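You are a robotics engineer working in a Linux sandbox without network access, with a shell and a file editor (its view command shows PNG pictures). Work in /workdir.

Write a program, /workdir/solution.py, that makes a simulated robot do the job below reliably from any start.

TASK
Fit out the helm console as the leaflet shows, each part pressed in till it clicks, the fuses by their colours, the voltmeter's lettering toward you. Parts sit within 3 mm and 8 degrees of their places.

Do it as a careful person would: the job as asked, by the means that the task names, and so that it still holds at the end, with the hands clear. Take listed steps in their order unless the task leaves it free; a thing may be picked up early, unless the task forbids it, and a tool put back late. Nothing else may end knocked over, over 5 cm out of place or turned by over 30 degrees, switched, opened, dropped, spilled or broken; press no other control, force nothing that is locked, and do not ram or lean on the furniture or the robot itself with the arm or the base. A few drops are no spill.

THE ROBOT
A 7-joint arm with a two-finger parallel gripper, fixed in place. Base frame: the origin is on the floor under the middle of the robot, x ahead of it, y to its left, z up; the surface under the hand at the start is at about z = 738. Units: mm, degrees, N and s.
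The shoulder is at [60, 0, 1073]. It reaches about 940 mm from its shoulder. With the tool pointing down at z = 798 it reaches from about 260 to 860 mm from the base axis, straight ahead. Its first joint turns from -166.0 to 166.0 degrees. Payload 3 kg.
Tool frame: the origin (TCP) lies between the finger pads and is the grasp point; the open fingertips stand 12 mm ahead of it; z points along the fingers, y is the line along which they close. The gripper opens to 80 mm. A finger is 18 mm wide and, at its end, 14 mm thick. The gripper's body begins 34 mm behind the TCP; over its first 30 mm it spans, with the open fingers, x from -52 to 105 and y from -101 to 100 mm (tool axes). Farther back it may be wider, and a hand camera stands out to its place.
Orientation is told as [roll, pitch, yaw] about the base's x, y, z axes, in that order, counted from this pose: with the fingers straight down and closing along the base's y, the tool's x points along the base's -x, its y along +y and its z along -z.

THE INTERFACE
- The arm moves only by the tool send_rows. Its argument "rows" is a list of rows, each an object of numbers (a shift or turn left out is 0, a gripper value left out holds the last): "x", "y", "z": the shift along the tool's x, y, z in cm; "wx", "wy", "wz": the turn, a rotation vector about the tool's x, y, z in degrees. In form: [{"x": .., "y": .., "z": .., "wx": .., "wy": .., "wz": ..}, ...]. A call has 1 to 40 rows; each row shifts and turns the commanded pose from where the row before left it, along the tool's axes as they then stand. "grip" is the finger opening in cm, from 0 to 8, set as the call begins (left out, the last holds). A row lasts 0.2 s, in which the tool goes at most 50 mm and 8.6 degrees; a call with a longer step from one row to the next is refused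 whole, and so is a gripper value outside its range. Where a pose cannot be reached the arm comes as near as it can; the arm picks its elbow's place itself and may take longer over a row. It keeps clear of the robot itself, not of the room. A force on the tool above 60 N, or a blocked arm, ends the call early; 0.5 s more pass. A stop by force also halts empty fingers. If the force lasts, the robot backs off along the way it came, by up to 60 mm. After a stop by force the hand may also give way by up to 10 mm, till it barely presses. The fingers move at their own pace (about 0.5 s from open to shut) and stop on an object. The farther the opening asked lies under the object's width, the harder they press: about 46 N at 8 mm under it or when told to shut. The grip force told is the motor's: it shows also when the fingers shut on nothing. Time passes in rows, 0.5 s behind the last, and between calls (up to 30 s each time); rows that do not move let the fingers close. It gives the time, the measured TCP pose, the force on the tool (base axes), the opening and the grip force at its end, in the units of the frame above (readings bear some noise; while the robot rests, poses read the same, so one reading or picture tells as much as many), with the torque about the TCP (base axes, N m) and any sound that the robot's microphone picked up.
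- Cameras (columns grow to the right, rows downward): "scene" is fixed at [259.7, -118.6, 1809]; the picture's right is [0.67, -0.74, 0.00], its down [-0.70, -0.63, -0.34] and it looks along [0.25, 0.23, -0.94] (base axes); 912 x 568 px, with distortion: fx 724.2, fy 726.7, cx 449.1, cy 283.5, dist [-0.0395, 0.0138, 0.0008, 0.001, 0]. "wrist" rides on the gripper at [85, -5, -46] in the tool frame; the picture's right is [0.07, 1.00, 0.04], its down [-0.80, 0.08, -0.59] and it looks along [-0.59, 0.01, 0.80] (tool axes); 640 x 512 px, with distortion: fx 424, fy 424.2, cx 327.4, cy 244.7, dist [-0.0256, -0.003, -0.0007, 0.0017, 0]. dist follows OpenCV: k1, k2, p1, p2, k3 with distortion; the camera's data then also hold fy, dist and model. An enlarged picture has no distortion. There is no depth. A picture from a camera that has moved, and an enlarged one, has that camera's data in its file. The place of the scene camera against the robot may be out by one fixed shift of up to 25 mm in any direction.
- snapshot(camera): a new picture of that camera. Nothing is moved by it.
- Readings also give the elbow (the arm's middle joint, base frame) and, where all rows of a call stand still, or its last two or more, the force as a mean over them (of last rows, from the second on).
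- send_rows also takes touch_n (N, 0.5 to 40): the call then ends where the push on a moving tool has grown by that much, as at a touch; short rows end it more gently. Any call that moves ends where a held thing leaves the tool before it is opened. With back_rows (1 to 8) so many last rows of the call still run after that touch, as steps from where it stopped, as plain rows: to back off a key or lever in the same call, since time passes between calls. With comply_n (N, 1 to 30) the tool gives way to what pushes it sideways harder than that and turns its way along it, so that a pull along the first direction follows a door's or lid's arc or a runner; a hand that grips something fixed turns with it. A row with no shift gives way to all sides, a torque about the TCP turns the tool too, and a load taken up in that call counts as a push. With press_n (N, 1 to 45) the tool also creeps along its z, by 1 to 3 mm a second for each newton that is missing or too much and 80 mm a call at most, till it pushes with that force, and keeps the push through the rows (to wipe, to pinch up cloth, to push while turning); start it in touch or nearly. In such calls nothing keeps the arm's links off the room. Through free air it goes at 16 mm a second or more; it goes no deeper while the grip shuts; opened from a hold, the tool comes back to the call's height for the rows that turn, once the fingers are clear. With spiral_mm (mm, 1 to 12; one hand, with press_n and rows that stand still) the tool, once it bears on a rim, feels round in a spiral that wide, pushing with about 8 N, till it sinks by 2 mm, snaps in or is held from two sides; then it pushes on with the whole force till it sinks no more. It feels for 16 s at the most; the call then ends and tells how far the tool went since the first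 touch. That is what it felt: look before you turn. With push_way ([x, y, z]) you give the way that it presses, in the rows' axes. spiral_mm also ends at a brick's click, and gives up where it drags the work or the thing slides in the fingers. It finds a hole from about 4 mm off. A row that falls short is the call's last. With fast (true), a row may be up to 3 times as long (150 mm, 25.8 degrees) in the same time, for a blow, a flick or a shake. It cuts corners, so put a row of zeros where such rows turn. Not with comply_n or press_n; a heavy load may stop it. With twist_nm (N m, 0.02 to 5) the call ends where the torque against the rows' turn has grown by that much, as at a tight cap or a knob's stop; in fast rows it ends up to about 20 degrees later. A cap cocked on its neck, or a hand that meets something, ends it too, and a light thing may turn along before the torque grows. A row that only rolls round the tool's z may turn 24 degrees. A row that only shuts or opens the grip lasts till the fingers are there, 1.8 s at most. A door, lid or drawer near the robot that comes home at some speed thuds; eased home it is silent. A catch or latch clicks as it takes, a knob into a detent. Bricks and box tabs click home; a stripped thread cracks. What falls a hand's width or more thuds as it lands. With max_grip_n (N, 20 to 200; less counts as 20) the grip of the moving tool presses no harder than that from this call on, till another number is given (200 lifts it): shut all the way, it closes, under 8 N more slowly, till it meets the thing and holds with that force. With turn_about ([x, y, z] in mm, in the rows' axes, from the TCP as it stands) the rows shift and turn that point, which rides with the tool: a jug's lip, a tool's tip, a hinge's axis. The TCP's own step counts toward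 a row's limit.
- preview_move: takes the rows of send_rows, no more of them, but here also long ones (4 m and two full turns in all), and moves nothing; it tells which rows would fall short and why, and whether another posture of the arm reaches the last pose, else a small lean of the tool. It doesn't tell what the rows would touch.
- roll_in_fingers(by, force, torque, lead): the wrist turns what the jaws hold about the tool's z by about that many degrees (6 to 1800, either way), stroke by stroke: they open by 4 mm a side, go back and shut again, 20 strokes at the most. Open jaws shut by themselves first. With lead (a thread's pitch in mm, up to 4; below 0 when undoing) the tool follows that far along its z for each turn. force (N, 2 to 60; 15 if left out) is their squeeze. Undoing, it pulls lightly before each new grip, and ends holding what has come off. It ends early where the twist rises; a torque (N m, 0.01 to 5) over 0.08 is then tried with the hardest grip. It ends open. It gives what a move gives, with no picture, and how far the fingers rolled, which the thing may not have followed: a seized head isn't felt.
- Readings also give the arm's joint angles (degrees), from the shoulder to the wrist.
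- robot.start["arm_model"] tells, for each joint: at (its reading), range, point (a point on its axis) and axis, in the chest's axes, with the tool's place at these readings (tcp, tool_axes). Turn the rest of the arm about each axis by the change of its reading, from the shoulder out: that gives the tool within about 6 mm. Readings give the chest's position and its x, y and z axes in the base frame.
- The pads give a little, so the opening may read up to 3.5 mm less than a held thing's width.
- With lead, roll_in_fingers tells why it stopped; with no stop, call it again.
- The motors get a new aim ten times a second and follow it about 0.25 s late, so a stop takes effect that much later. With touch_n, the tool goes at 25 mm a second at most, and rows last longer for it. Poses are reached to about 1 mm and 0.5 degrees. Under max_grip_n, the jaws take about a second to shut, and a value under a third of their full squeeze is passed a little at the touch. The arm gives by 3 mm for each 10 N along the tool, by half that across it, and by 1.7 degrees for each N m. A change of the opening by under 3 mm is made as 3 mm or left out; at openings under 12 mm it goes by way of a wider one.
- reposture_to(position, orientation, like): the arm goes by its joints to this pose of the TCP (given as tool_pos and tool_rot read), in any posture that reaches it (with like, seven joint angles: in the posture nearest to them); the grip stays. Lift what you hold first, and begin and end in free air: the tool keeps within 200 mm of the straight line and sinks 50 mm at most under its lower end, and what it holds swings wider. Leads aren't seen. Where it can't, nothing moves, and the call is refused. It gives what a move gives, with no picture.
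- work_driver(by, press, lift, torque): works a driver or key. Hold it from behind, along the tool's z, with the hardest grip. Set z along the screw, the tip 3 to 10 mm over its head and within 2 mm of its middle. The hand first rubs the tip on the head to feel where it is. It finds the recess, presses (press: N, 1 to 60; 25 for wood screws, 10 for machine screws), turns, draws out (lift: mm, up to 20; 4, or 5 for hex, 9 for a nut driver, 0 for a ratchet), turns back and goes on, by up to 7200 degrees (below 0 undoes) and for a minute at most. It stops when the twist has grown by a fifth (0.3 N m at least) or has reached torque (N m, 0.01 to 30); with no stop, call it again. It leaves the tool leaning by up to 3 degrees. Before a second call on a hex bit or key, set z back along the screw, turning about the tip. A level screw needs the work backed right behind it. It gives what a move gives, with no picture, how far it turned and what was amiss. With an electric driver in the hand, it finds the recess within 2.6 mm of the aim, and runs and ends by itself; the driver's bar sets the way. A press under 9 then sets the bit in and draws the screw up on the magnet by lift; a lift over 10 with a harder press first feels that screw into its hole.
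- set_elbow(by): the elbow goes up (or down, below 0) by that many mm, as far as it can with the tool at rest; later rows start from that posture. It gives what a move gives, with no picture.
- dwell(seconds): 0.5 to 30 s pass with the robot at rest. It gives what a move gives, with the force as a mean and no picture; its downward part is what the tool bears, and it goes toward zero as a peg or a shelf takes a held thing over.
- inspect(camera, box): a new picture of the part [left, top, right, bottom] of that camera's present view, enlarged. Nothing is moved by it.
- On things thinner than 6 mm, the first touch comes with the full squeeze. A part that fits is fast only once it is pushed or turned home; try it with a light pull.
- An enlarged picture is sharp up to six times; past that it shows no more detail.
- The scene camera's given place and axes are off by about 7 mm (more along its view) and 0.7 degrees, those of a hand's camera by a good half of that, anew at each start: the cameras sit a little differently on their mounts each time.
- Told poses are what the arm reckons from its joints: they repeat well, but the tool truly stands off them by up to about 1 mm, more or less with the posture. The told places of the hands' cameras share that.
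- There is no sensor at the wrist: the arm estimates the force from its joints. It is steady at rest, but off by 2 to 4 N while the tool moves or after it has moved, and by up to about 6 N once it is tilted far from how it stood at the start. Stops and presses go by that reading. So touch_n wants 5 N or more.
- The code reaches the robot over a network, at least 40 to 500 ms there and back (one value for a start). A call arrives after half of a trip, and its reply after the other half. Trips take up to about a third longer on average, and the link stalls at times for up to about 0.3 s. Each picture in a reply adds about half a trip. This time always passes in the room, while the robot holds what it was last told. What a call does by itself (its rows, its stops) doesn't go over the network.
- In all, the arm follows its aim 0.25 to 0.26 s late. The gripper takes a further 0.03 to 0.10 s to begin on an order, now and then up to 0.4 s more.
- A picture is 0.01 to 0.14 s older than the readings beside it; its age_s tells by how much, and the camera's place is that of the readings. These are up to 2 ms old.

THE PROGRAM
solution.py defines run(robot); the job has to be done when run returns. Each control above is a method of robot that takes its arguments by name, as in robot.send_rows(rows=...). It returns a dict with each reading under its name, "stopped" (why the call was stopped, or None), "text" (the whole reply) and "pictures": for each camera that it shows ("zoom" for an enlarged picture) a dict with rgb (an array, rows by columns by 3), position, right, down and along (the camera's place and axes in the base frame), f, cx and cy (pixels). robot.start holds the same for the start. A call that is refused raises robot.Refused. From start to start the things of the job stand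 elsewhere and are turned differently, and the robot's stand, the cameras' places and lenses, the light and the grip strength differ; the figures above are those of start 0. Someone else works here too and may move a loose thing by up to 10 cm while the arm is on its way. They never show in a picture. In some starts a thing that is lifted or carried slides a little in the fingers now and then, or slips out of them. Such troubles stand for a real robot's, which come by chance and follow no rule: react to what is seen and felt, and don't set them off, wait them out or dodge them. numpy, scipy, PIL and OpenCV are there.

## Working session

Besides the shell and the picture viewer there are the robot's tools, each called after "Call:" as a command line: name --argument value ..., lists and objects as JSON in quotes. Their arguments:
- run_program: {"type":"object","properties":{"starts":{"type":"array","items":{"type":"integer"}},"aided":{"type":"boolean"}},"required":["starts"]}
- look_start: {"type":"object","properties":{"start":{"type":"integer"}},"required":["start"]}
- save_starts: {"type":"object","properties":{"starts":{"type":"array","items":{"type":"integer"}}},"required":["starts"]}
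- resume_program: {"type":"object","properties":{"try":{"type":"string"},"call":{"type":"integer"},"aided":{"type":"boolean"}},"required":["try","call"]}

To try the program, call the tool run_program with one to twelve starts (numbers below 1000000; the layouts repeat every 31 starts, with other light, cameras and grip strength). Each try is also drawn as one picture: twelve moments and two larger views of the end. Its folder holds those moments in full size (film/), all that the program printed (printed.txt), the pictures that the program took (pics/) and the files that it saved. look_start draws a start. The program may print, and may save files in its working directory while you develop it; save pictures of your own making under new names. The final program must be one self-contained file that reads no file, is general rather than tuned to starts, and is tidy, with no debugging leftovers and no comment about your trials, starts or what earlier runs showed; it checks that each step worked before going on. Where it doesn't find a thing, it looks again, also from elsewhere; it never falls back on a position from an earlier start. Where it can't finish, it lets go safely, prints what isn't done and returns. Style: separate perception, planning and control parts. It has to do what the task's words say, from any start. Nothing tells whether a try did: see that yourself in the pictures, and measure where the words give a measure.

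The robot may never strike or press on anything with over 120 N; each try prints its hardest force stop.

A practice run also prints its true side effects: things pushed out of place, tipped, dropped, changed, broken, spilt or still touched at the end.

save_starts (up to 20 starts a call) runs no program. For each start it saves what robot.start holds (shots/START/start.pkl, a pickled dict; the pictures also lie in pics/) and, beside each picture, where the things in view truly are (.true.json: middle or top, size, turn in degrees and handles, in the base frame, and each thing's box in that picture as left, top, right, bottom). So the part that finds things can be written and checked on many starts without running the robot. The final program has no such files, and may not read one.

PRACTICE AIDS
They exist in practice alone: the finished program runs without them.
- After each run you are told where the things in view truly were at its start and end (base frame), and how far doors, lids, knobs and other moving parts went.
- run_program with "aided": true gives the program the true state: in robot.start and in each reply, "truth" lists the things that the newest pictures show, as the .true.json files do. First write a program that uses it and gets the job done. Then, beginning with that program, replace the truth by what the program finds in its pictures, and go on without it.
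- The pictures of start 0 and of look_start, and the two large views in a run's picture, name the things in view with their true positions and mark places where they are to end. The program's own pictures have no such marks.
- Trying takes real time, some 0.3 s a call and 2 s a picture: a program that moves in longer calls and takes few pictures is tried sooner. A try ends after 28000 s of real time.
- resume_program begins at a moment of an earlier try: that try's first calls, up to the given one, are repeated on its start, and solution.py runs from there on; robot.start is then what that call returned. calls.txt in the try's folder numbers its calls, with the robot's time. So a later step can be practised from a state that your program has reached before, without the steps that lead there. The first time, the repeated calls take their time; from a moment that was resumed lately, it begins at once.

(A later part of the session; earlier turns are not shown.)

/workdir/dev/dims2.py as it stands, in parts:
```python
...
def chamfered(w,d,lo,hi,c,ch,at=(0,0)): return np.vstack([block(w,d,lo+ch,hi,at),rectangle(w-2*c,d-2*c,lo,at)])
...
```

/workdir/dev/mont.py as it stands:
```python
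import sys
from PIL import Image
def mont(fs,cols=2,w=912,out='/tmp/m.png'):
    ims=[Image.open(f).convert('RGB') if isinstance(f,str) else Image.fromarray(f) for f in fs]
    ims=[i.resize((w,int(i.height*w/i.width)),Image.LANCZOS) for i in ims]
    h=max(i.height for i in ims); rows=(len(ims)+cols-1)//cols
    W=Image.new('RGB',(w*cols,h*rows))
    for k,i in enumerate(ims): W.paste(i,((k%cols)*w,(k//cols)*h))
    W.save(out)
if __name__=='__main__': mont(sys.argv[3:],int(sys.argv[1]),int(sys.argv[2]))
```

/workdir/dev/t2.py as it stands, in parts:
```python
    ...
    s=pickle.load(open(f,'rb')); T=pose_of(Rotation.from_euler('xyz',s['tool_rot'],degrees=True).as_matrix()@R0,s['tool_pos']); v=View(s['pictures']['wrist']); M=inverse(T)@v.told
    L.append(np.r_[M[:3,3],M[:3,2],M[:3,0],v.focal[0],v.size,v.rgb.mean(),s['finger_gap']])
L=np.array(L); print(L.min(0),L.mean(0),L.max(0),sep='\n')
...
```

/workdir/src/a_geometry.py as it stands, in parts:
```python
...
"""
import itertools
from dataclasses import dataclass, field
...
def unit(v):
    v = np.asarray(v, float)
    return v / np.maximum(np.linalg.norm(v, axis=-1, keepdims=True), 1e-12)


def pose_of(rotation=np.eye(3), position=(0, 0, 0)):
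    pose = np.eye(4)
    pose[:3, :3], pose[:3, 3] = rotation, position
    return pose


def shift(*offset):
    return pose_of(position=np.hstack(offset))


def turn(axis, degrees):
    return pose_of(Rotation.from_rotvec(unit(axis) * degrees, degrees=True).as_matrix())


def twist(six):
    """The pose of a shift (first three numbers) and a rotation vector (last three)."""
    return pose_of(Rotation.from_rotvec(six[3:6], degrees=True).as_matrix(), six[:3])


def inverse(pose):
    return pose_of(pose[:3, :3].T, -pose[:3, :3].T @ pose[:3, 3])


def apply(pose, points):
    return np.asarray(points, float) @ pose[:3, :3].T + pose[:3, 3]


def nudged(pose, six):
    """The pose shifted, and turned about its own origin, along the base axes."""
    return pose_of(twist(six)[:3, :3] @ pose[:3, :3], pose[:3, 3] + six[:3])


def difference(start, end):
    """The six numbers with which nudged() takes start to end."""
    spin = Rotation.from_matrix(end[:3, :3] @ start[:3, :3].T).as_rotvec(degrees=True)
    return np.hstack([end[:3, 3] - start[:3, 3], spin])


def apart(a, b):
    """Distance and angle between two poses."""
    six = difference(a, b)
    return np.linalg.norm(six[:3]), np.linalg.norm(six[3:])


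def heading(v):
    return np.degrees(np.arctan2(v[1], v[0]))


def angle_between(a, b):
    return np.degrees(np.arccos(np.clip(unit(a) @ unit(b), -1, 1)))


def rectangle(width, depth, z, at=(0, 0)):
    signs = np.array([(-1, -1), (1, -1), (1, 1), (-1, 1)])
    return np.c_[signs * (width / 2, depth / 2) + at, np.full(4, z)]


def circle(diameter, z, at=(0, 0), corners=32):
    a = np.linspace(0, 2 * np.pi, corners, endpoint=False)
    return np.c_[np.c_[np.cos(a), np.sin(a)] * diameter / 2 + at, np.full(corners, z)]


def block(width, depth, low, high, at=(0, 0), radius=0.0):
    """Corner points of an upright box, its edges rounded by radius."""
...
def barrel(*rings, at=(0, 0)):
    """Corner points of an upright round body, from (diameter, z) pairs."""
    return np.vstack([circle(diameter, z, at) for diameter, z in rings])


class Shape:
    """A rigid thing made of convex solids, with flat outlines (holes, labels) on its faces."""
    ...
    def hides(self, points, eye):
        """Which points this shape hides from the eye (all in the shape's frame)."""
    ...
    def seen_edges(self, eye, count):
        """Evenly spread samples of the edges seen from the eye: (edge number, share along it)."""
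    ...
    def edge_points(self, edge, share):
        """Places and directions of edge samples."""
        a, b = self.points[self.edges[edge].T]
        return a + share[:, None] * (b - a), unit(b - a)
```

Call:
run_program --starts '[32]'

```text
start 32: the program ran to its end; ended at 95 s after 62 calls; force stops 0; side effects: none; picture: runs/008_start32/film.png
truly, at the start (base frame, mm): lamp rocker middle [729.0, 152.0, 758.0], turned 160.0 degrees; lamp rocker middle [655.0, 73.0, 758.0], turned -46.0 degrees; lamp rocker middle [748.0, 323.0, 758.0], turned -45.0 degrees; horn rocker middle [540.0, 154.0, 758.0], turned -40.0 degrees; voltmeter middle [467.0, 275.0, 761.0], turned -173.0 degrees; power outlet barrel middle [609.0, 326.0, 766.0], turned 67.0 degrees; main switch grip middle [416.0, -332.0, 762.0], turned -88.0 degrees; cube relay middle [679.0, 169.0, 760.0], turned -86.0 degrees; cube relay middle [697.0, 271.0, 760.0], turned -125.0 degrees; terminal boot middle [699.0, -310.0, 756.0], turned 128.0 degrees; terminal boot middle [442.0, -104.0, 756.0], turned 168.0 degrees; blade fuse middle [500.0, -395.0, 748.0], turned 130.0 degrees; blade fuse middle [703.0, -375.0, 748.0], turned -91.0 degrees; blade fuse middle [413.0, -424.0, 748.0], turned 1.0 degrees; blade fuse middle [539.0, -293.0, 748.0], turned 26.0 degrees; blade fuse middle [640.0, -349.0, 748.0], turned -119.0 degrees
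truly, at the end (base frame, mm): lamp rocker middle [729.0, 152.0, 758.0], turned 160.0 degrees; lamp rocker middle [655.0, 73.0, 758.0], turned -46.0 degrees; lamp rocker middle [748.0, 323.0, 758.0], turned -45.0 degrees; horn rocker middle [540.0, 154.0, 758.0], turned -40.0 degrees; voltmeter middle [467.0, 275.0, 761.0], turned -173.0 degrees; power outlet barrel middle [609.0, 326.0, 766.0], turned 67.0 degrees; main switch grip middle [416.0, -332.0, 762.0], turned -88.0 degrees; cube relay middle [679.0, 169.0, 760.0], turned -86.0 degrees; cube relay middle [697.0, 271.0, 760.0], turned -125.0 degrees; terminal boot middle [699.0, -310.0, 756.0], turned 128.0 degrees; terminal boot middle [442.0, -104.0, 756.0], turned 168.0 degrees; blade fuse middle [500.0, -395.0, 748.0], turned 130.0 degrees; blade fuse middle [703.0, -375.0, 748.0], turned -91.0 degrees; blade fuse middle [413.0, -424.0, 748.0], turned 1.0 degrees; blade fuse middle [539.0, -293.0, 748.0], turned 26.0 degrees; blade fuse middle [640.0, -349.0, 748.0], turned -119.0 degrees
rp [-0.4  0.2 -0.4] [-0.1, 0.1, 48.4] [ 48.8  26.1  -0.6 109.    0.2  45.   -0.2] 1.9 None 2.1
e: 0.0
joint angles: [48.8, 26.1, -0.6, 109.0, 0.2, 45.0, -0.2]
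elbow: [201.0, 160.0, 1320.1]
chest position: [-0.0, 0.2, 1073.0]
chest axes: [[1.0, 0.0002, 0.0], [-0.0002, 1.0, 0.0], [0.0, 0.0, 1.0]]
rp [-0.2 -0.1 -0.4] [-0.1, 0.0, 48.2] [ 35.9  26.7  13.2 109.   -8.5  45.3   5.6] 1.3 None 2.9
rp [-0.2  0.3  0.1] [-0.2, 0.0, -59.9] [ 54.2  26.3  -6.4 108.8   4.   45.4 105.5] 3.2 None 4.1
rp [-0.4 -0.2 -0.3] [-0.1, 0.1, 170.1] [  44.9   26.     3.5  109.3   -2.3   44.7 -120.3] 6.2 None 6.3
rp [-0.2 -0.4  0. ] [0.1, 0.2, 137.8] [ 48.2  37.    0.  108.3  -0.3  34.9 -89.3] 1.6 None 7.3
45 [-0.3  0.4 -0.7] [ 0.2 -0.4  0.8] [-0.1  0.4 -0.1] [-0.1 -0.1 -0.4] [ 0.  -0.3 -0.4] | [480.1 469.8 760.2] [-0.1, 44.7, 167.7] [-0.3, -1.5, 0.0] True
50 [0.8 0.6 0. ] [-0.9 -0.8 -0.2] [ 0.4 -0.6 -0.2] [-0.1  0.6 -0.1] [-0.2  0.6 -0.1] | [479.9 471.1 760. ] [-0.2, 50.3, 167.6] [-0.7, -0.8, 0.0] True
53 [ 0.  -0.2 -0.6] [-0.2 -0.8  0.3] [0.4 0.8 0.1] [ 0.  -0.4  0.1] [ 0.  -0.3  0.1] | [479.9 470.5 759.8] [0.0, 53.0, 167.7] [0.3, -1.4, 1.0] True
56 [-0.5 -0.3 -0.1] [ 0.3 -0.3 -0.1] [ 0.1  0.6 -0.1] [-0.3 -0.3  0. ] [-0.2 -0.3  0. ] | [479.1 469.8 763.4] [0.2, 56.1, 168.2] [-0.9, -1.3, 0.2] True
60 [-0.1  0.5 -0.2] [-0.1  0.4  0.3] [ 0.2 -0.6  0.4] [-0.4  0.6 -0.6] [-0.4  0.6 -0.5] | [479.9 470.  767.6] [0.1, 59.7, 168.1] [-0.6, -0.9, -0.9] True
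-35 [-0.2 -1.  -0.7] [0.7 0.4 0.5] [-0.6  0.2 -0.6] [-0.5  0.2  0.5] [-0.4  0.2  0.5] | [481.  469.4 760.2] [-0.2, -35.2, 138.4] [-2.2, -1.3, 3.7] True
-41 [ 0.2  0.2 -0.7] [0.  0.1 0.6] [0.2 0.  0.4] [ 0.2  0.  -0.8] [ 0.   0.3 -0.3] | [479.7 470.1 770.7] [0.0, -40.9, 138.2] [-2.4, -0.4, 2.6] True

chest position: [-0.0, 0.1, 1073.0]
chest axes: [[1.0, 0.0, 0.0], [0.0, 1.0, 0.0], [0.0, 0.0, 1.0]]
```

```bash
cd /workdir/src && cat > b_kit.py <<'E'
from a_geometry import *  # BUILD-DROP


# ======================================================================================
# The kit at its nominal size; its true scale is measured on the console
# ======================================================================================

PANEL = (276, 196, 40)      # the console's frame: middle of the panel, x right, y back, z up
FUSE_BLOCK, MAIN_SWITCH, METER_HOLE, OUTLET_HOLE = (-52, 62), (-14, -2), (-92, 3), (97, -57)
FUSE_SLOTS = [(-100 + 24 * k, 62) for k in range(5)]
RELAY_SOCKETS = [(56, 62), (108, 62)]
POSTS = {'red': (56, 3), 'black': (108, 3)}
ROCKER_HOLES = [(-105 + 46 * k, -57) for k in range(4)]
COLOUR_MARKS = [rectangle(16, 4.1, 12.1, (x, 50.1)) for x, _ in FUSE_SLOTS]
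CUT_OUTS = ([rectangle(21.8, 37.8, 0, at) for at in ROCKER_HOLES]
            + [rectangle(46.8, 27.2, 0, METER_HOLE), circle(30, 0, OUTLET_HOLE)])
CONSOLE = Shape(
    [block(*PANEL[:2], -PANEL[2], 0), block(40, 36, 0, 13, MAIN_SWITCH),
     block(138, 38, 0, 2.2, FUSE_BLOCK), block(128, 28, 2.2, 12, FUSE_BLOCK)]
    + [block(32, 32, 0, 12, at) for at in RELAY_SOCKETS]
    + [barrel((26, 0), (26, 6), at=at) for at in POSTS.values()]
    + [barrel((6, 6), (6, 20), (4, 21), at=at) for at in POSTS.values()],
    CUT_OUTS + COLOUR_MARKS)


def spigot(width, depth, length, lead):
    """A box below z = 0 whose lower end is chamfered."""
    return np.vstack([block(width, depth, lead - length, 0),
                      rectangle(width - 3, depth - 3, -length)])


@dataclass(eq=False)
class Kind:
    """A kind of part. Its frame lies on its seat when it is fitted, with z up.

    holds: (axis along which the fingers close, solid that they take or None for the whole).
    finger_floor: how low the fingers may reach on the part while it is being fitted.
    entry: how far it travels from its first touch on the seat till it is home.
    spins: its turns about z that look the same (0 for a round part).
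    """
    name: str
    shape: Shape
    colours: tuple
    holds: tuple = ()
    finger_floor: float = 0
    entry: float = 0
    spins: int = 2

    def scaled(self, factor):
        return Kind(self.name, self.shape.scaled(factor), self.colours, self.holds,
                    self.finger_floor * factor, self.entry * factor, self.spins)

    def twins(self):
        count = self.spins or 12
        return [turn(Z, 360 * k / count) for k in range(count)]

    @functools.cached_property
    def rests(self):
        """The poses in which the part can lie on a level surface at z = 0, upright first."""
        solids = self.shape.solids
        weight = np.average([(s.min(0) + s.max(0)) / 2 for s in solids], axis=0,
                            weights=[ConvexHull(s).volume for s in solids])
        planes = ConvexHull(np.vstack(solids)).equations
        heights = -(planes[:, :3] @ weight + planes[:, 3])
        downs = [-Z]
        for down in planes[np.argsort(heights), :3]:
            near = planes[:, :3] @ down > np.cos(np.radians(14))
            rocked = [turn(np.cross(down, way), 6)[:3, :3] @ down
                      for way in circle(2, 0.3, corners=12)]
            reach = [np.max((self.shape.points - weight) @ d) for d in [down] + rocked]
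            if np.argmin(reach) or reach[0] > heights[near].min() + 0.2:
                continue
            if not self.spins:
                down = np.array([np.hypot(*down[:2]), 0, down[2]])
            if all(angle_between(twin[:3, :3] @ down, known) > 20
                   for twin in self.twins() for known in downs):
                downs.append(down)
        poses = [turn(np.cross(Z, d) if abs(d[2]) < 0.999 else Y, angle_between(d, -Z))
                 for d in downs]
        return [shift(-apply(p, self.shape.middle)[:2], -apply(p, self.shape.points)[:, 2].min())
                @ p for p in poses]


KINDS = [
    Kind('fuse', Shape([block(4.3, 18.5, 0, 10.5, radius=0.4),
                        block(5.3, 19.1, 10.5, 12.2, radius=0.4)]
                       + [block(0.85, 5.25, -6.5, 0, (0, y)) for y in (-4.65, 4.65)]),
         ('red', 'yellow', 'green', 'blue'), ((1, 0), (0, 0), (2, None)), -1.8, 6.5),
    Kind('cover', Shape([block(134, 34.2, 0, 27.8)], [rectangle(80, 10, 27.9)]),
         ('clear',), ((1, 0), (2, 0)), 11, 9.8),
    Kind('relay', Shape([block(27.8, 27.8, 0, 24.8, radius=1.2)]
                        + [block(6.25, 0.85, -10.6, 0, (x, y)) for x in (-6, 6) for y in (-8, 8)]),
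         ('black',), ((1, 0), (0, 0), (2, None)), 3, 10.6),
    Kind('switch grip', Shape([spigot(10, 16.4, 11.2, 2), barrel((32, 0), (32, 5)),
                               block(10, 31.7, 5, 21, radius=1.9)]),
         ('red',), ((0, 2), (1, 2), (2, None)), 6, 11.2),
    Kind('voltmeter', Shape([spigot(45, 26, 19, 2.4), block(49.7, 30.8, 0, 10, radius=1.2)],
                            [rectangle(40, 17, 10.1, (0, 3.5))]),
         ('black',), ((1, 1), (0, 1), (2, None)), 1.2, 19, spins=1),
    Kind('boot', Shape([barrel((21, 0), (21, 13), (19.7, 16.6), (17.8, 18.5), (13, 20))]),
         ('red', 'black'), ((1, 0), (2, 0)), 4, 15, spins=0),
    Kind('rocker', Shape([spigot(20, 36, 25, 2.3), block(24, 45.8, 0, 2.5, radius=0.8),
                          block(20, 40, 2.5, 13.9, radius=2.6), block(11, 4, 13.9, 14.4)]),
         ('red', 'black'), ((1, 2), (0, 2), (2, None)), 3.2, 25),
    Kind('outlet', Shape([barrel((25.4, -26), (28.2, -23.6), (28.2, 0)), barrel((37, 0), (37, 3)),
                          barrel((32, 3), (32, 14))], [circle(21, 14)]),
         ('black',), ((1, 2), (2, None)), 3.8, 26, spins=0),
    Kind('fuse card', Shape([block(160, 40, 0, 14)]), ('white',)),
]
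E
sed -i 's/^import itertools/import functools\nimport itertools/' a_geometry.py
cat > c_vision.py <<'E'
from b_kit import *  # BUILD-DROP


# ======================================================================================
# Perception: pictures, and fitting shapes to their edges
# ======================================================================================

class View:
    """A picture without lens distortion, and the camera's pose corrected by its mount error."""

    def __init__(self, picture, mount=np.eye(4), blockers=()):
        axes = np.column_stack([picture[name] for name in ('right', 'down', 'along')])
        self.told = pose_of(Rotation.from_matrix(axes).as_matrix(), picture['position'])
        self.pose = self.told @ mount
        self.blockers = list(blockers)          # (shape, pose) of what may hide other things
        self.focal = np.array([picture['f'], picture.get('fy', picture['f'])])
        self.centre = np.array([picture['cx'], picture['cy']])
        self.rgb = np.ascontiguousarray(picture['rgb'], np.uint8)
        self.size = np.array(self.rgb.shape[1::-1])
        if picture.get('dist') is not None:
            lens = np.diag([*self.focal, 1])
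            lens[:2, 2] = self.centre
            maps = cv2.initUndistortRectifyMap(lens, np.asarray(picture['dist'], float), None,
                                               lens, self.rgb.shape[1::-1], cv2.CV_32F)
            self.rgb = cv2.remap(self.rgb, *maps, cv2.INTER_CUBIC, borderMode=cv2.BORDER_REPLICATE)
        self.smooth = cv2.GaussianBlur(self.rgb.astype(np.float32), (0, 0), 0.9)

    @property
    def eye(self):
        return self.pose[:3, 3]

    def project(self, points):
        local = apply(inverse(self.pose), points)
        return local[..., :2] / np.maximum(local[..., 2:], 1) * self.focal + self.centre

    def on_level(self, pixels, z):
        """Where the rays of these pixels meet the level z."""
        flat = (np.asarray(pixels, float) - self.centre) / self.focal
        rays = flat @ self.pose[:3, :2].T + self.pose[:3, 2]
        return self.eye + rays * (z - self.eye[2]) / np.minimum(rays[..., 2:], -1e-3)

    def pixels_per_mm(self, point):
        return self.focal[0] / max((point - self.eye) @ self.pose[:3, 2], 60)

    def shows(self, points):
        """Which points lie in the picture and behind none of its blockers."""
        pixels = self.project(points)
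        shown = np.all((pixels > 3) & (pixels < self.size - 4), axis=-1)
        for shape, pose in self.blockers:
            back = inverse(pose)
            shown[shown] = ~shape.hides(apply(back, points[shown]), apply(back, self.eye))
        return shown

    def sample(self, pixels):
        """Colours at a grid (rows x columns x 2) of pixel places."""
        return cv2.remap(self.smooth, pixels.astype(np.float32), None, cv2.INTER_LINEAR,
                         borderMode=cv2.BORDER_REPLICATE)

    def slopes(self, pixels, normals, reach):
        """Colour slope along each normal, at whole pixels from -reach - 1 to reach + 1."""
        grid = pixels[:, None] + normals[:, None] * np.arange(-reach - 2, reach + 3)[:, None]
        along = normals[:, None, ::-1] * (1, -1)
        profile = sum(self.sample(grid + k * along) for k in (-2, 0, 2)) / 3
        return np.linalg.norm(profile[:, 2:] - profile[:, :-2], axis=2) / 2


class EdgeMatch:
    """A shape's visible edge samples, each paired with the likeliest picture edge near it.

    offsets: how far off the picture's edge lies (mm); weights: how clear it is (0 to 1);
    ways: the shift of the sample in space that follows a unit offset.
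    """

    def __init__(self, view, shape, pose, reach, count, scale=1.0):
        samples = shape.seen_edges(apply(inverse(pose), view.eye) / scale, count)
        points, directions = shape.edge_points(*samples)
        points, directions = apply(pose, points * scale), directions @ pose[:3, :3].T
        shown = view.shows(points)
        self.points, directions = points[shown], directions[shown]
        self.share_shown = shown.mean() if len(shown) else 0.0
        self.offsets, self.weights, self.ways = np.zeros(0), np.zeros(0), np.zeros((0, 3))
        self.pixel = 1.0
        if not shown.any():
            return
        self.pixel = 1 / view.pixels_per_mm(self.points.mean(0))
        pixels = view.project(self.points)
        normals = unit(view.project(self.points + 0.1 * directions) - pixels)[:, ::-1] * (-1, 1)
        self.ways = self.pixel * 10 * np.column_stack(
            [np.sum((view.project(self.points + 0.1 * axis) - pixels) * normals, axis=1)
             for axis in (X, Y, Z)])
        span = max(2, int(round(reach / self.pixel)))
        slope = view.slopes(pixels, normals, span)
        before, at, after = slope[:, :-2], slope[:, 1:-1], slope[:, 2:]
        steps = np.arange(-span, span + 1)
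        clearness = np.where((at >= before) & (at > after) & (at > 1.5), at / (at + 5), 0)
        best = np.arange(len(at)), (clearness * np.exp(-0.7 * (steps / span) ** 2)).argmax(1)
        curve = np.minimum(before[best] - 2 * at[best] + after[best], -1e-6)
        self.weights = clearness[best]
        fine = np.clip(0.5 * (before[best] - after[best]) / curve, -0.5, 0.5)
        self.offsets = (steps[best[1]] + fine) * self.pixel

    def effects(self, pivot, axes):
        """Change of the offsets per mm of shift and degree of turn about the given axes."""
        levers = np.radians(np.cross(self.points - pivot, self.ways))
        return np.hstack([self.ways @ axes, levers @ axes])

    def agreement(self, tolerance):
        """The share of the samples that lie on a clear edge."""
        if not len(self.offsets):
            return 0.0
        near = np.exp(-0.5 * (self.offsets / max(tolerance, self.pixel)) ** 2)
        return float(np.mean(near * np.clip((self.weights - 0.25) / 0.25, 0, 1)))


def robust_step(effects, matches, reach, drift, spread):
    """The change of the unknowns that best explains the offsets, outliers aside."""
    offsets = np.hstack([m.offsets for m in matches])
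    weights = np.hstack([m.weights for m in matches])
    noise = max(0.2 * reach, 0.4 * np.mean([m.pixel for m in matches]))
    step = np.zeros(len(drift))
    for width in (4, 3, 2, 1.5, 1, 1):
        trust = weights / (1 + ((offsets - effects @ step) / (width * noise)) ** 2) ** 2
        weighted = effects.T * trust / (3 * noise) ** 2
        step = np.linalg.solve(weighted @ effects + np.diag(spread ** -2.0),
                               weighted @ offsets - drift / spread ** 2)
    return step


def fit_pose(view, shape, pose, spread, reaches, axes=np.eye(3), count=240, pivot=None):
    """Refines a pose on a picture's edges; gives it with its agreement (0 to 1).

    spread: how far the pose may be off along and about the axes; reaches: how far to look for
    edges in each round.
    """
    spread, drift = np.maximum(spread, 1e-3), np.zeros(6)
    pivot = apply(inverse(pose), pivot) if pivot is not None else shape.middle
    for reach in reaches:
        match, middle = EdgeMatch(view, shape, pose, reach, count), apply(pose, pivot)
        if len(match.offsets) < 8:
            return pose, 0.0
        step = robust_step(match.effects(middle, axes), [match], reach, drift, spread)
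        drift += step
        pose = shift(middle) @ twist(np.hstack([axes @ step[:3], axes @ step[3:]])) \
            @ shift(-middle) @ pose
    return pose, EdgeMatch(view, shape, pose, 0.6, count).agreement(0.25)


class Plan:
    """A picture redrawn as seen from above, on a level rectangle about a frame's origin."""

    def __init__(self, view, frame, low, high, step):
        self.view, self.frame, self.low, self.step = view, frame, np.array(low, float), step
        xs, ys = (np.arange(a, b, step) for a, b in zip(low, high))
        self.places = np.dstack(np.meshgrid(xs, ys))
        pixels = view.project(self.to_space(self.places))
        self.rgb = view.sample(pixels)
        self.seen = np.all((pixels > 2) & (pixels < view.size - 3), axis=-1)
        for shape, pose in view.blockers:
            self.seen &= ~self.outline(shape, pose)

    def to_space(self, places):
        return places @ self.frame[:3, :2].T + self.frame[:3, 3]

    def to_cells(self, points):
        """Where points in space appear in the plan, as (column, row)."""
        eye = self.view.eye
        drop = np.maximum(eye[2] - points[..., 2:], 5)
        level = eye + (points - eye) * (eye[2] - self.frame[2, 3]) / drop
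        return (apply(inverse(self.frame), level)[..., :2] - self.low) / self.step

    def outline(self, shape, pose):
        """The cells that a shape covers."""
        mask = np.zeros(self.rgb.shape[:2], np.uint8)
        for solid in shape.solids:
            cells = np.clip(self.to_cells(apply(pose, solid)) * 4, -3e4, 3e4)
            cv2.fillConvexPoly(mask, cv2.convexHull(cells.round().astype(np.int32)), 1, shift=2)
        return mask > 0


# ======================================================================================
# Perception: the console
# ======================================================================================

def console_pattern(scale, step):
    """The panel from above: light, with dark holes and blocks."""
    half = np.array(PANEL[:2]) / 2 - 2
    pattern = np.ones((2 * half[::-1]).astype(int), np.float32)
    for shade, rings in ((0.25, CONSOLE.solids[1:]), (0.0, CUT_OUTS)):
        for ring in rings:
            cv2.fillConvexPoly(pattern, cv2.convexHull((ring[:, :2] + half).astype(np.int32)), shade)
    return cv2.resize(pattern, None, fx=scale / step, fy=scale / step, interpolation=cv2.INTER_AREA)


def find_console(view, table_z):
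    """Seeks the console in a picture; gives its pose and scale, or None."""
    step, half = 5.0, 450
    middle = view.on_level(view.centre, table_z + PANEL[2])
    plan = Plan(view, shift(middle), (-half, -half), (half + 1, half + 1), step / 2)
    grey = plan.rgb.mean(2)
    grey = cv2.GaussianBlur(np.where(plan.seen, grey, np.median(grey)), (0, 0), 1.2)[::2, ::2]
    grey = grey + 2.0 * (np.indices(grey.shape).sum(0) % 2).astype(np.float32)
    patterns = {scale: console_pattern(scale, step) for scale in (0.88, 0.94, 1.0, 1.06, 1.12)}
    found = []
    for yaw in range(0, 360, 4):
        spin = cv2.getRotationMatrix2D((half / step, half / step), yaw, 1)
        turned = cv2.warpAffine(grey, spin, grey.shape, borderMode=cv2.BORDER_REFLECT)
        for scale, pattern in patterns.items():
            _, score, _, corner = cv2.minMaxLoc(
                cv2.matchTemplate(turned, pattern, cv2.TM_CCOEFF_NORMED))
            place = (corner + (np.array(pattern.shape[::-1]) - 1) / 2) * step - half
            found.append((score, shift(middle) @ turn(Z, yaw) @ shift(place, 0), scale))
    score, pose, scale = max(found, key=lambda f: f[0])
    if score < 0.45:
        return None
    pose, scale, _, agreement = calibrate([view], pose, scale, np.eye(4), (8, 6, 4, 3, 2))
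    return (pose, scale) if agreement > 0.45 else None


def calibrate(views, pose, scale, mount, reaches):
    """Fits the console's pose and scale and the camera's mount error to several pictures."""
    spread = np.array([30, 30, 8, 0.05, 0.05, 10, 3, 3, 3, 0.4, 0.4, 0.4, 0.1])
    drift = np.hstack([np.zeros(6), difference(np.eye(4), mount), 0])
    for reach in reaches:
        matches, effects = [], []
        for view in views:
            view.pose = view.told @ twist(drift[6:12])
            match = EdgeMatch(view, CONSOLE, pose, reach, 900, scale)
            growth = np.sum(match.ways * (match.points - pose[:3, 3]), axis=1) / scale
            effects.append(np.c_[match.effects(pose[:3, 3], np.eye(3)),
                                 -match.effects(view.eye, view.pose[:3, :3]), growth])
            matches.append(match)
        step = robust_step(np.vstack(effects), matches, reach, drift, spread)
        drift += step
        pose, scale = nudged(pose, step[:6]), scale + step[12]
    return pose, scale, twist(drift[6:12]), min(m.agreement(0.4) for m in matches)
E
cd ../dev; cat > t3.py <<'E'
import sys; sys.path.insert(0,'/workdir/src')
from c_vision import *
import pickle,time,json
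np.set_printoptions(suppress=True,precision=2,linewidth=170)
for k in KINDS: print(k.name,[(r[2,:3].round(2)) for r in k.rests])
out={}
for i in range(31):
    s=pickle.load(open(f'../shots/{i}/start.pkl','rb')); t=time.time()
    r=find_console(View(s['pictures']['scene']),740)
    print(i,r and (r[0][:3,3],heading(r[0][:3,1]).round(1),round(r[1],3)),round(time.time()-t,1),end=' | ')
V=[View(v[1]) for v in pickle.load(open('../runs/006_start0/views.pkl','rb'))]
p,s=find_console(V[5],740); print(p[:3,3],s)
for vs in (V[0:25:5],V[:25]):
    p2,s2,m,a=calibrate(vs,p,s,np.eye(4),(8,6,4,3,2,1,1)); print(p2[:3,3],s2,difference(np.eye(4),m),a)
E
python3 t3.py
```

```text
fuse [array([0., 0., 1.]), array([-1.  ,  0.  ,  0.05]), array([-0.,  0., -1.]), array([ 0.  , -1.  ,  0.03])]
cover [array([0., 0., 1.]), array([-0.,  0., -1.]), array([ 0., -1.,  0.]), array([-1.,  0.,  0.])]
relay [array([0., 0., 1.]), array([-0.,  0., -1.]), array([-1.,  0.,  0.]), array([ 0., -1.,  0.])]
switch grip [array([0., 0., 1.]), array([-0.8,  0. , -0.6]), array([-0.,  0., -1.]), array([0.67, 0.  , 0.74]), array([ 0.47, -0.88, -0.02]), array([ 0.47,  0.88, -0.02]), array([ 0.05,  1.  , -0.  ]), array([ 0.  , -0.77,  0.64]), array([0.39, 0.73, 0.57]), array([-0.39,  0.73,  0.57])]
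voltmeter [array([0., 0., 1.]), array([-0.,  0., -1.]), array([0.  , 0.99, 0.13]), array([ 0.  , -0.99,  0.13]), array([-0.99,  0.  ,  0.13]), array([0.99, 0.  , 0.13]), array([-0.84,  0.52,  0.15]), array([0.84, 0.52, 0.15]), array([ 0.84, -0.52,  0.15]), array([-0.84, -0.52,  0.15])]
boot [array([0., 0., 1.]), array([-0.,  0., -1.]), array([-1.,  0.,  0.])]
rocker [array([0., 0., 1.]), array([1.  , 0.  , 0.08]), array([-0.,  0., -1.]), array([0.  , 0.98, 0.2 ])]
outlet [array([0., 0., 1.]), array([-0.98,  0.  ,  0.18]), array([-0.,  0., -1.])]
fuse card [array([0., 0., 1.]), array([-0.,  0., -1.]), array([ 0., -1.,  0.]), array([-1.,  0.,  0.])]
0 (array([514.05, 133.3 , 780.02]), np.float64(3.1), np.float64(0.941)) 0.3 | 1 None 0.3 | 2 (array([410.48, 457.  , 779.94]), np.float64(51.9), np.float64(1.056)) 0.3 | 3 (array([497.74,  49.42, 779.97]), np.float64(2.1), np.float64(0.955)) 0.3 | 4 (array([641.13,  58.07, 779.92]), np.float64(0.5), np.float64(0.993)) 0.3 | 5 (array([617.19,  46.37, 779.93]), np.float64(4.8), np.float64(0.931)) 0.3 | 6 (array([491.63, 363.16, 780.1 ]), np.float64(38.2), np.float64(1.073)) 0.3 | 7 (array([317.36, 516.23, 779.42]), np.float64(49.9), np.float64(0.991)) 0.3 | 8 None 0.3 | 9 (array([543.35,  18.23, 779.94]), np.float64(-6.4), np.float64(1.058)) 0.3 | 10 (array([407.65, 466.38, 779.83]), np.float64(46.6), np.float64(0.975)) 0.3 | 11 (array([489.69, 414.12, 779.87]), np.float64(47.6), np.float64(1.009)) 0.3 | 12 None 0.3 | 13 (array([499.88, 322.71, 780.17]), np.float64(39.8), np.float64(0.965)) 0.3 | 14 (array([411.17, 402.79, 780.19]), np.float64(48.1), np.float64(1.035)) 0.3 | 15 (array([270.15, 550.57, 780.22]), np.float64(87.4), np.float64(0.977)) 0.3 | 16 (array([300.7 , 497.7 , 779.97]), np.float64(48.6), np.float64(0.943)) 0.3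 | 17 None 0.3 | 18 (array([557.5 , 384.71, 780.1 ]), np.float64(43.4), np.float64(0.962)) 0.3 | 19 (array([374.49, 424.41, 779.81]), np.float64(43.8), np.float64(1.055)) 0.3 | 20 (array([447.  , 396.61, 779.58]), np.float64(44.1), np.float64(0.945)) 0.3 | 21 (array([439.1 , 415.51, 779.88]), np.float64(39.7), np.float64(0.983)) 0.3 | 22 (array([578.62, 127.08, 780.09]), np.float64(0.8), np.float64(1.007)) 0.3 | 23 (array([578.62, 317.36, 779.91]), np.float64(48.5), np.float64(0.985)) 0.3 | 24 (array([ 624.36, -161.4 ,  779.86]), np.float64(-6.7), np.float64(0.984)) 0.5 | 25 None 0.4 | 26 (array([606.  , 136.77, 779.92]), np.float64(4.9), np.float64(0.994)) 0.5 | 27 (array([ 463.15, -448.57,  779.91]), np.float64(-50.4), np.float64(0.921)) 0.5 | 28 None 0.3 | 29 (array([531.4 , 423.06, 779.98]), np.float64(45.4), np.float64(0.995)) 0.3 | 30 (array([700.46, -67.12, 779.75]), np.float64(3.2), np.float64(0.973)) 0.5 | [532.7  126.02 780.76] 0.9129723910855695
[539.05 125.93 775.44] 0.9403315562363515 [-1.43  1.92 -0.78 -0.23  0.35  0.17] 0.7850091845396286
[539.16 125.97 775.53] 0.9428655223506693 [-1.67  1.79 -1.73 -0.24  0.38  0.08] 0.6742677560145828
```

```bash
cd /workdir/src && python3 - <<'E'
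s=open('b_kit.py').read()
a=s.index("        planes = ConvexHull(np.vstack(solids)).equations"); b=s.index("            if not self.spins:\n                down")
s=s[:a]+'''        points = np.vstack(solids) - weight
        planes = ConvexHull(points).equations
        downs = [-Z]
        for *down, offset in planes[np.argsort(-planes[:, 3])]:
            across = np.linalg.svd([down])[2][1:]
            feet = (points[points @ down + offset > -0.03] @ across.T).astype(np.float32)
            if cv2.pointPolygonTest(cv2.convexHull(feet), (0, 0), True) < 0.5:
                continue
'''+s[b:]
open('b_kit.py','w').write(s)
E
cat > e_planning.py <<'E'
from c_vision import *  # BUILD-DROP


# ======================================================================================
# Planning: the robot's body, what is in its way, and its postures
# ======================================================================================

TOOL_DOWN = pose_of(np.diag([-1.0, 1.0, -1.0]))
FINGERTIP, FULL_GAP = 12.0, 80.0
PAD = np.array([(x, 0, z) for x in (-9, 9) for z in (-6, FINGERTIP)])


def skin(front, back, spacing):
    """Points on the front and the sides of a body between two rectangles."""
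    sizes = [np.linalg.norm(d) for d in (back[1] - back[0], back[3] - back[0], back[0] - front[0])]
    u, v, w = np.meshgrid(*(np.linspace(0, 1, int(s / spacing) + 2) for s in sizes))
    outer = (u % 1 == 0) | (v % 1 == 0) | (w == 0)
    u, v, w = u[outer, None], v[outer, None], w[outer, None]
    ends = [r[0] + u * (r[1] - r[0]) + v * (r[3] - r[0]) for r in (front, back)]
    return ends[0] + w * (ends[1] - ends[0])


def finger_ends(gap):
    return [(rectangle(18, 14, FINGERTIP, (0, side * (gap / 2 + 7))),
             rectangle(21, 26, -34, (0, side * (gap / 2 + 13)))) for side in (-1, 1)]


@functools.lru_cache(maxsize=None)
def finger_points(gap):
    return np.vstack([skin(*ends, 5) for ends in finger_ends(gap)])


def finger_shape(gap):
    """The fingers as they hide things from the hand's camera."""
    fingers = [np.vstack(ends) for ends in finger_ends(gap)]
    return Shape([f + 1.2 * np.sign(f - f.mean(0)) for f in fingers])


HAND_POINTS = np.vstack([
    skin(rectangle(39, 196, -34), rectangle(63, 206, -92), 11),
    skin(rectangle(21, 36, -44.5, (-41.5, 0)), rectangle(21, 36, -81, (-41.5, 0)), 9),
    apply(shift(84.3, 0, -55.3) @ turn(Y, -34),
          skin(rectangle(25, 25, 0), rectangle(25, 25, -25), 7))])


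def box_around(points, pose=np.eye(4), margin=0.0):
    """The box (pose, half sizes) around points that are given in a frame."""
    low, high = points.min(0), points.max(0)
    return pose @ shift((low + high) / 2), (high - low) / 2 + margin


class Obstacles:
    """Boxes above a table."""

    def __init__(self, table_z, boxes):
        self.table_z = table_z
        self.backs = np.array([inverse(pose) for pose, _ in boxes]).reshape(-1, 4, 4)
        self.halves = np.array([half for _, half in boxes]).reshape(-1, 3)

    def _distances(self, points, which):
        backs = self.backs[which]
        local = points @ backs[:, :3, :3].transpose(0, 2, 1) + backs[:, None, :3, 3]
        beyond = np.abs(local) - self.halves[which, None]
        return np.linalg.norm(np.maximum(beyond, 0), axis=2) + np.minimum(beyond.max(2), 0)

    def gap(self, points, radii=0.0, cap=30.0):
        """The least distance of points or balls from the boxes, up to cap."""
        middle = points.mean(0, keepdims=True)
        span = np.max(np.linalg.norm(points - middle, axis=1) + radii)
        near = self._distances(middle, slice(None))[:, 0] < span + cap
        return (self._distances(points, near) - radii).min(initial=cap)

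    def hand_gap(self, tool, opening):
        """The hand's distance from the boxes; only the fingers may touch the table."""
        body = apply(tool, HAND_POINTS)
        if body[:, 2].min() < self.table_z + 1.5:
            return -1.0
        return min(self.gap(apply(tool, finger_points(round(opening)))), self.gap(body))


class ArmModel:
    """The arm's kinematics, and balls that cover its links."""

    def __init__(self, start):
        model = start['arm_model']
        chest = pose_of(np.array(start['chest axes']).T, start['chest position'])
        self.zero = np.array(model['at'])
        self.low, self.high = np.array(model['range']).T
        self.points = apply(chest, model['point'])
        self.axes = unit(model['axis']) @ chest[:3, :3].T
        self.tool = reading_pose(start)
        self.shoulder = self.points[0]
        self.crosses = np.cross(np.eye(3), self.axes[:, None])
        (_, shoulder, upper, elbow, wrist, _, flange), axes = self.points, self.axes
        balls = [(2, shoulder + k * (upper - shoulder), 70) for k in (0.6, 1.0)]
        balls += [(2, elbow + k * axes[3], 68) for k in (-55, 55)]
        balls += [(3, wrist - k * axes[4], 64) for k in (384, 310, 235)]
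        balls += [(4, wrist - back * axes[4] + out * axes[5], radius) for back, out, radius
                  in ((190, 45, 55), (130, 80, 42), (65, 85, 44), (0, 75, 57), (0, 0, 57))]
        balls += [(5, flange - k * axes[6], 53) for k in (75, 110, 145)]
        balls += [(6, apply(self.tool, at), radius) for at, radius
                  in (((0, 0, -135), 47), ((-43, -43, -122), 28), ((0, 85, -110), 22))]
        self.links, self.centres, self.radii = (np.array(column) for column in zip(*balls))

    def frames(self, joints):
        """The links' motions since the start, for rows of joint angles: (rows, 7, 4, 4)."""
        a = np.radians(np.atleast_2d(joints) - self.zero)[..., None, None]
        frames = np.tile(np.eye(4), a.shape)
        frames[..., :3, :3] += (np.sin(a) * self.crosses
                                + (1 - np.cos(a)) * (self.crosses @ self.crosses))
        frames[..., :3, 3] = self.points - (frames[..., :3, :3] @ self.points[..., None])[..., 0]
        for k in range(1, 7):
            frames[:, k] = frames[:, k - 1] @ frames[:, k]
        return frames

    def tool_poses(self, joints):
        return self.frames(joints)[:, 6] @ self.tool

    def balls(self, joints):
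        frames = self.frames(joints)[:, self.links]
        return (frames[..., :3, :3] @ self.centres[..., None])[..., 0] + frames[..., :3, 3]

    def solve(self, tool, seeds):
        """Joint angles near each seed that give a tool pose; only valid rows are returned."""
        joints = np.array(seeds, float, ndmin=2)
        ease = np.array([1, 1, 0.05, 1, 1, 1, 4])
        for _ in range(30):
            frames = self.frames(joints)
            now = frames[:, 6] @ self.tool
            spin = Rotation.from_matrix(tool[:3, :3] @ now[:, :3, :3].transpose(0, 2, 1))
            error = np.hstack([(tool[:3, 3] - now[:, :3, 3]) / 300, spin.as_rotvec()])
            reached = np.linalg.norm(error, axis=1) < 1e-3
            if reached.all():
                break
            axes = (frames[..., :3, :3] @ self.axes[..., None])[..., 0]
            points = (frames[..., :3, :3] @ self.points[..., None])[..., 0] + frames[..., :3, 3]
            effect = np.dstack([np.cross(axes, now[:, None, :3, 3] - points) / 300, axes])
            eased = effect * ease[:, None]
            step = np.degrees(eased @ np.linalg.solve(
                effect.transpose(0, 2, 1) @ eased + 1e-3 * np.eye(6), error[..., None]))[..., 0]
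            joints += step / np.maximum(1, np.abs(step[:, :6]).max(1, keepdims=True) / 20)
            joints[:, 3] = np.maximum(joints[:, 3], 33)         # short of the stretched elbow
        joints = (joints - self.low + 10) % 360 + self.low - 10
        return joints[reached & np.all((joints > self.low + 4) & (joints < self.high - 4), axis=1)]

    def strain(self, joints):
        """How awkward postures are: near their limits, stretched or twisted."""
        joints = np.atleast_2d(joints)
        room = np.minimum(joints - self.low, self.high - joints)
        return (np.sum(np.maximum(0, 1 - room / 18) ** 2, axis=1) * 3
                + np.maximum(0, (60 - joints[:, 3]) / 18) ** 2
                + (joints[:, 2] / 50) ** 2 + (joints[:, 4] / 110) ** 4)

    def postures(self, tool):
        """The elbow-up postures for a tool pose, easiest first."""
        bearing = heading(apply(tool, (0, 0, -200)) - self.shoulder)
        joints = self.solve(tool, [(bearing - 0.8 * swivel, 30, swivel, 105, roll, 45, -45)
                                   for swivel in (0, -25, 25, -50, 50) for roll in (-40, 40)])
        joints = joints[(joints[:, 1] > -35) & (np.abs(joints[:, 2]) < 70)
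                        & (np.abs(joints[:, 4]) < 140)]
        return joints[np.argsort(self.strain(joints))]


def reading_pose(reading):
    spin = Rotation.from_euler('xyz', reading['tool_rot'], degrees=True).as_matrix()
    return pose_of(spin, reading['tool_pos']) @ TOOL_DOWN


class Motion:
    """Finds postures and routes that keep the arm off the obstacles."""

    ARM_MARGIN = 10

    def __init__(self, model, obstacles):
        self.model, self.obstacles = model, obstacles

    def arm_is_clear(self, joints):
        centres, radii = self.model.balls(joints)[0], self.model.radii
        forearm = self.model.links > 3
        from_column = np.linalg.norm((centres - self.model.shoulder)[:, :2], axis=1) - radii
        return (self.obstacles.gap(centres, radii) > self.ARM_MARGIN
                and np.min(centres[:, 2] - radii) > self.obstacles.table_z + self.ARM_MARGIN
                and from_column[forearm].min() > 130)

    def follow(self, joints, tool):
        """The posture that a short straight move to a tool pose leads to, or None."""
        found = self.model.solve(tool, joints)
        if len(found) and np.abs(found[0] - joints).max() < 50 and self.arm_is_clear(found[0]):
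            return found[0]
        return None

    def posture(self, tool, lift=0.0):
        """A clear posture, lift above a tool pose, from which the arm can come down to it.

        Gives the posture and its strain, or None.
        """
        for joints in self.model.postures(tool):
            if self.arm_is_clear(joints):
                above = self.follow(joints, shift(0, 0, lift) @ tool)
                if above is not None:
                    return above, self.model.strain([joints, above]).max()
        return None

    def leg_is_clear(self, start, end, opening, load):
        steps = np.linspace(start, end, int(np.abs(end - start).max() / 2.5) + 3)
        hand = np.vstack([HAND_POINTS[::3], finger_points(round(opening))[::5], load])
        gaps = []
        for joints, tool in zip(steps, self.model.tool_poses(steps)):
            points = apply(tool, hand)
            arm = self.obstacles.gap(self.model.balls(joints)[0], self.model.radii)
            gaps.append(min(self.obstacles.gap(points), arm + 8,
                            points[:, 2].min() - self.obstacles.table_z))
        return min(gaps) >= min(16, gaps[0] - 0.5, gaps[-1] - 0.5)

    def route(self, start, goal, opening, load=np.zeros((0, 3))):
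        """Postures to pass through on the way to the goal, or None; load is in tool axes."""
        def raised(joints, height):
            tool = self.model.tool_poses(joints)[0]
            outward = (tool[:3, 3] - self.model.shoulder) * (1, 1, 0)
            back = unit(outward) * height * np.clip((np.linalg.norm(outward) - 500) / 400, 0, 0.7)
            for offset in (height * Z - back, height * Z):
                found = self.follow(joints, shift(offset) @ tool)
                if found is not None and self.leg_is_clear(joints, found, opening, load):
                    return found
            return joints

        ups, downs = [start], [goal]
        for _ in range(8):
            middle = (ups[-1] + downs[-1]) / 2
            folded = np.array([middle[0], 0, 0, 110, 0, 70, middle[6]])
            for via in [[]] + [[folded]] * (len(ups) > 3):
                stops = [ups[-1], *via, downs[-1]]
                if all(self.leg_is_clear(a, b, opening, load) for a, b in zip(stops, stops[1:])):
                    return self.shortened(ups + via + downs[::-1], opening, load)
            ups.append(raised(ups[-1], 45))
            downs.append(raised(downs[-1], 45))
        return None

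    def shortened(self, stops, opening, load):
        route, at = [], 0
        while at < len(stops) - 1:
            at = next(k for k in range(len(stops) - 1, at, -1) if k == at + 1
                      or self.leg_is_clear(stops[at], stops[k], opening, load))
            route.append(stops[at])
        return route

    def viewpoints(self, camera, target, distance, lean=Z, spin=0.0):
        """Postures from which the hand's camera faces a target, best first.

        The camera is wanted in the direction lean from the target, and turned by spin from the
        arm's own plane.
        """
        bearing = heading(target - self.model.shoulder)
        options = []
        for tilt, side, yaw in itertools.product((0, 10, 20, 30, 42), (0, -50, 50), (0, -35, 35)):
            way = apply(turn(apply(turn(Z, bearing + side), Y), -tilt), unit(lean))
            right = unit(np.cross(way, apply(turn(Z, bearing + spin + yaw), X)))
            eye = pose_of(np.column_stack([right, np.cross(right, way), -way]),
                          target + distance * way)
            if tilt or not side:
                options.append((tilt + abs(side) / 12 + abs(yaw) / 4, eye @ inverse(camera)))
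        for _, tool in sorted(options, key=lambda option: option[0]):
            found = self.obstacles.hand_gap(tool, FULL_GAP) > 20 and self.posture(tool)
            if found and found[1] < 2:
                yield found[0]
E
cat > g_arm.py <<'E'
from e_planning import *  # BUILD-DROP


# ======================================================================================
# Control: the arm and its camera
# ======================================================================================

class Setback(Exception):
    """A step did not work; the job looks again and tries anew."""


class Arm:
    """The robot's controls, in terms of poses."""

    def __init__(self, robot):
        self.robot = robot
        self.model = ArmModel(robot.start)
        self.clicks = 0
        self._read(robot.start)
        self.lens = View(robot.start['pictures']['wrist'])
        self.told_camera = inverse(self.pose) @ self.lens.told
        self.mount = np.eye(4)

    def _read(self, reply):
        self.reply, self.pose = reply, reading_pose(reply)
        self.joints, self.gap = np.array(reply['joint angles']), reply['finger_gap']
        self.force = np.array(reply['force'])
        self.clicks += 'click' in reply['text'].lower()
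        return reply

    def _rows(self, target, stride):
        six = difference(self.pose, target)
        distance, angle = apart(self.pose, target)
        count = int(np.clip(np.ceil(max(distance / stride, angle / 6)), 1, 38))
        spin = self.pose[:3, :3].T @ six[3:] / count
        steps = [nudged(self.pose, six * k / count)[:3, :3].T @ six[:3] / count / 10
                 for k in range(count)]
        return [dict(zip(('x', 'y', 'z', 'wx', 'wy', 'wz'), map(float, (*step, *spin))))
                for step in steps]

    def move(self, target, stride=20, **options):
        """Moves the tool straight to a pose; tells whether something stopped it."""
        reply = self._read(self.robot.send_rows(rows=self._rows(target, stride), **options))
        return bool(reply['stopped'])

    def settle(self, target, tolerance=0.35):
        """Takes out what the joints' friction has left of a move."""
        for _ in range(5):
            six = difference(self.pose, target)
            if np.linalg.norm(six[:2]) < tolerance and abs(six[2]) < 2 * tolerance:
                break
            self.move(nudged(self.pose, 0.6 * six))

    def rise(self, height, stride=20):
        return self.move(shift(0, 0, height) @ self.pose, stride)

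    def grip(self, gap, force=200):
        self._read(self.robot.send_rows(rows=[{'z': 0}] * 2, max_grip_n=force,
                                        grip=float(np.clip(gap, 0, FULL_GAP)) / 10))

    def swing(self, goal):
        """Goes to a posture by the joints, in pieces that stay near a straight line."""
        poses = self.model.tool_poses(np.linspace(self.joints, goal, 9))
        path = poses[:, :3, 3]
        bulge = np.linalg.norm(path - np.linspace(path[0], path[-1], 9), axis=1).max()
        if bulge > 120 or path[:, 2].min() < min(path[0, 2], path[-1, 2]) - 30:
            self.swing((self.joints + goal) / 2)
            self.swing(goal)
        elif np.abs(goal - self.joints).max() > 0.3:
            angles = Rotation.from_matrix((poses[-1] @ TOOL_DOWN)[:3, :3]).as_euler('xyz', True)
            reply = self._read(self.robot.reposture_to(
                position=path[-1].tolist(), orientation=angles.tolist(), like=goal.tolist()))
            if reply['stopped']:
                raise Setback(f"the arm stopped on its way: {reply['stopped']}")

    @property
    def camera(self):
        """The hand camera's pose in tool axes."""
        return self.told_camera @ self.mount

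    def look(self, at=None, radius=0):
        """A picture from the hand's camera: the whole, or enlarged about a point."""
        fingers = [(finger_shape(self.gap), self.pose)]
        if at is None:
            picture = self.robot.snapshot(camera='wrist')['pictures']['wrist']
            return View(picture, self.mount, fingers)
        self.lens.pose, size = self.pose @ self.camera, self.lens.size
        half = size / 2 * np.clip(2 * radius * self.lens.pixels_per_mm(at) / size[1], 1 / 6, 1)
        middle = np.clip(self.lens.project(at), half, size - half)
        box = np.hstack([middle - half, middle + half]).round().tolist()
        picture = self.robot.inspect(camera='wrist', box=box)['pictures']['zoom']
        return View(picture, self.mount, fingers)
E
cd ../dev; cat > build.py <<'E'
import sys,glob,re
def build(files,out='/workdir/solution.py'):
    t=''
    for f in files:
        s=''.join(l for l in open(f) if 'BUILD-DROP' not in l)
        t+=('\n\n' if t else '')+s.strip('\n')+'\n'
    open(out,'w').write(t)
if __name__=='__main__':
    build([f for k in sys.argv[1] for f in glob.glob(f'/workdir/src/{k}_*.py')]+sys.argv[2:])
E
cat > t4.py <<'E'
import sys; sys.path.insert(0,'/workdir/src')
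from g_arm import *
import pickle,time,json
from mont import mont
np.set_printoptions(suppress=True,precision=2,linewidth=170)
for k in KINDS: print(k.name,[tuple(r[2,:3].round(2).tolist()) for r in k.rests])
s=pickle.load(open(f'../shots/0/start.pkl','rb')); m=ArmModel(s)
V=pickle.load(open('../runs/006_start0/views.pkl','rb'))
t=time.time()
for v in V[::9]:
    T=pose_of(v[3],v[2]); P=m.postures(T); print(difference(m.tool_poses(v[4])[0],T),v[4],P[:1],len(P))
print(time.time()-t)
ims=[]
for i in (1,2,3,8,22,20):
    s=pickle.load(open(f'../shots/{i}/start.pkl','rb')); m=ArmModel(s); v=View(s['pictures']['scene']); im=v.rgb.copy()
    for c,r in zip(m.centres,m.radii): cv2.circle(im,v.project(c).astype(int),int(r*v.pixels_per_mm(c)),(255,0,0),1)
    for u in v.project(apply(m.tool,HAND_POINTS)): cv2.circle(im,u.astype(int),1,(0,0,255),-1)
    ims.append(im)
mont(ims,3,600)
E
python3 t4.py
```

```text
fuse [(0.0, 0.0, 1.0), (-1.0, 0.0, 0.05), (-0.0, 0.0, -1.0), (0.0, -1.0, 0.03)]
cover [(0.0, 0.0, 1.0), (-0.0, 0.0, -1.0), (0.0, -1.0, 0.0), (-1.0, 0.0, 0.0)]
relay [(0.0, 0.0, 1.0), (-0.0, 0.0, -1.0), (-1.0, 0.0, 0.0), (0.0, -1.0, 0.0)]
switch grip [(0.0, 0.0, 1.0), (-0.8, 0.0, -0.6), (-0.0, 0.0, -1.0), (0.67, 0.0, 0.74), (0.47, 0.88, -0.02), (0.47, -0.88, -0.02), (0.05, 1.0, -0.0), (0.0, -0.77, 0.64), (0.39, 0.73, 0.57), (-0.39, 0.73, 0.57)]
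voltmeter [(0.0, 0.0, 1.0), (-0.0, 0.0, -1.0), (0.0, -0.99, 0.13), (0.0, 0.99, 0.13), (-0.99, 0.0, 0.13), (0.99, 0.0, 0.13), (0.85, 0.0, 0.53), (-0.85, 0.0, 0.53)]
boot [(0.0, 0.0, 1.0), (-0.0, 0.0, -1.0), (-1.0, 0.0, 0.0)]
rocker [(0.0, 0.0, 1.0), (1.0, 0.0, 0.08), (-0.0, 0.0, -1.0), (0.0, 0.98, 0.2)]
outlet [(0.0, 0.0, 1.0), (-0.98, 0.0, 0.18), (-0.0, 0.0, -1.0)]
fuse card [(0.0, 0.0, 1.0), (-0.0, 0.0, -1.0), (0.0, -1.0, 0.0), (-1.0, 0.0, 0.0)]
[-0.17  0.08 -0.51  0.02 -0.04 -0.06] [ 27.7  23.2 -17.   98.7  12.4  95.    7. ] [[12.61 22.27  0.37 99.04  7.48 93.96 11.24]] 10
[ 0.2   0.4   0.13  0.08 -0.11 -0.01] [ 33.1 -13.1 -13.7 146.5  -1.5  51.1  20.8] [[ 18.96 -12.75   0.51 146.52   2.61  50.99  17.67]] 10
[ 0.29  0.41  0.33 -0.01 -0.12  0.02] [ 32.9   0.4 -23.7 130.3  27.   61.7  53.7] [[  8.61   0.33   0.67 130.31  26.84  61.54  53.82]] 10
[ 0.    0.02  0.12 -0.02 -0.07  0.01] [ 54.1 -38.6 -63.2 173.8 -57.1  32.7  11.9] [] 0
[-0.55  0.52 -0.22  0.08  0.08 -0.03] [ 18.6  33.   30.6 106.2 -13.6  82.   11.3] [[ 45.77  29.01   0.4  106.55   0.11  80.44   0.7 ]] 10
[-0.01 -0.85 -0.42 -0.06  0.04 -0.09] [ 53.1  51.1 -21.4  71.7  13.9  96.2  -7.7] [[38.36 48.9   0.4  72.15 -0.06 94.95  0.38]] 10
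0.013385772705078125
```

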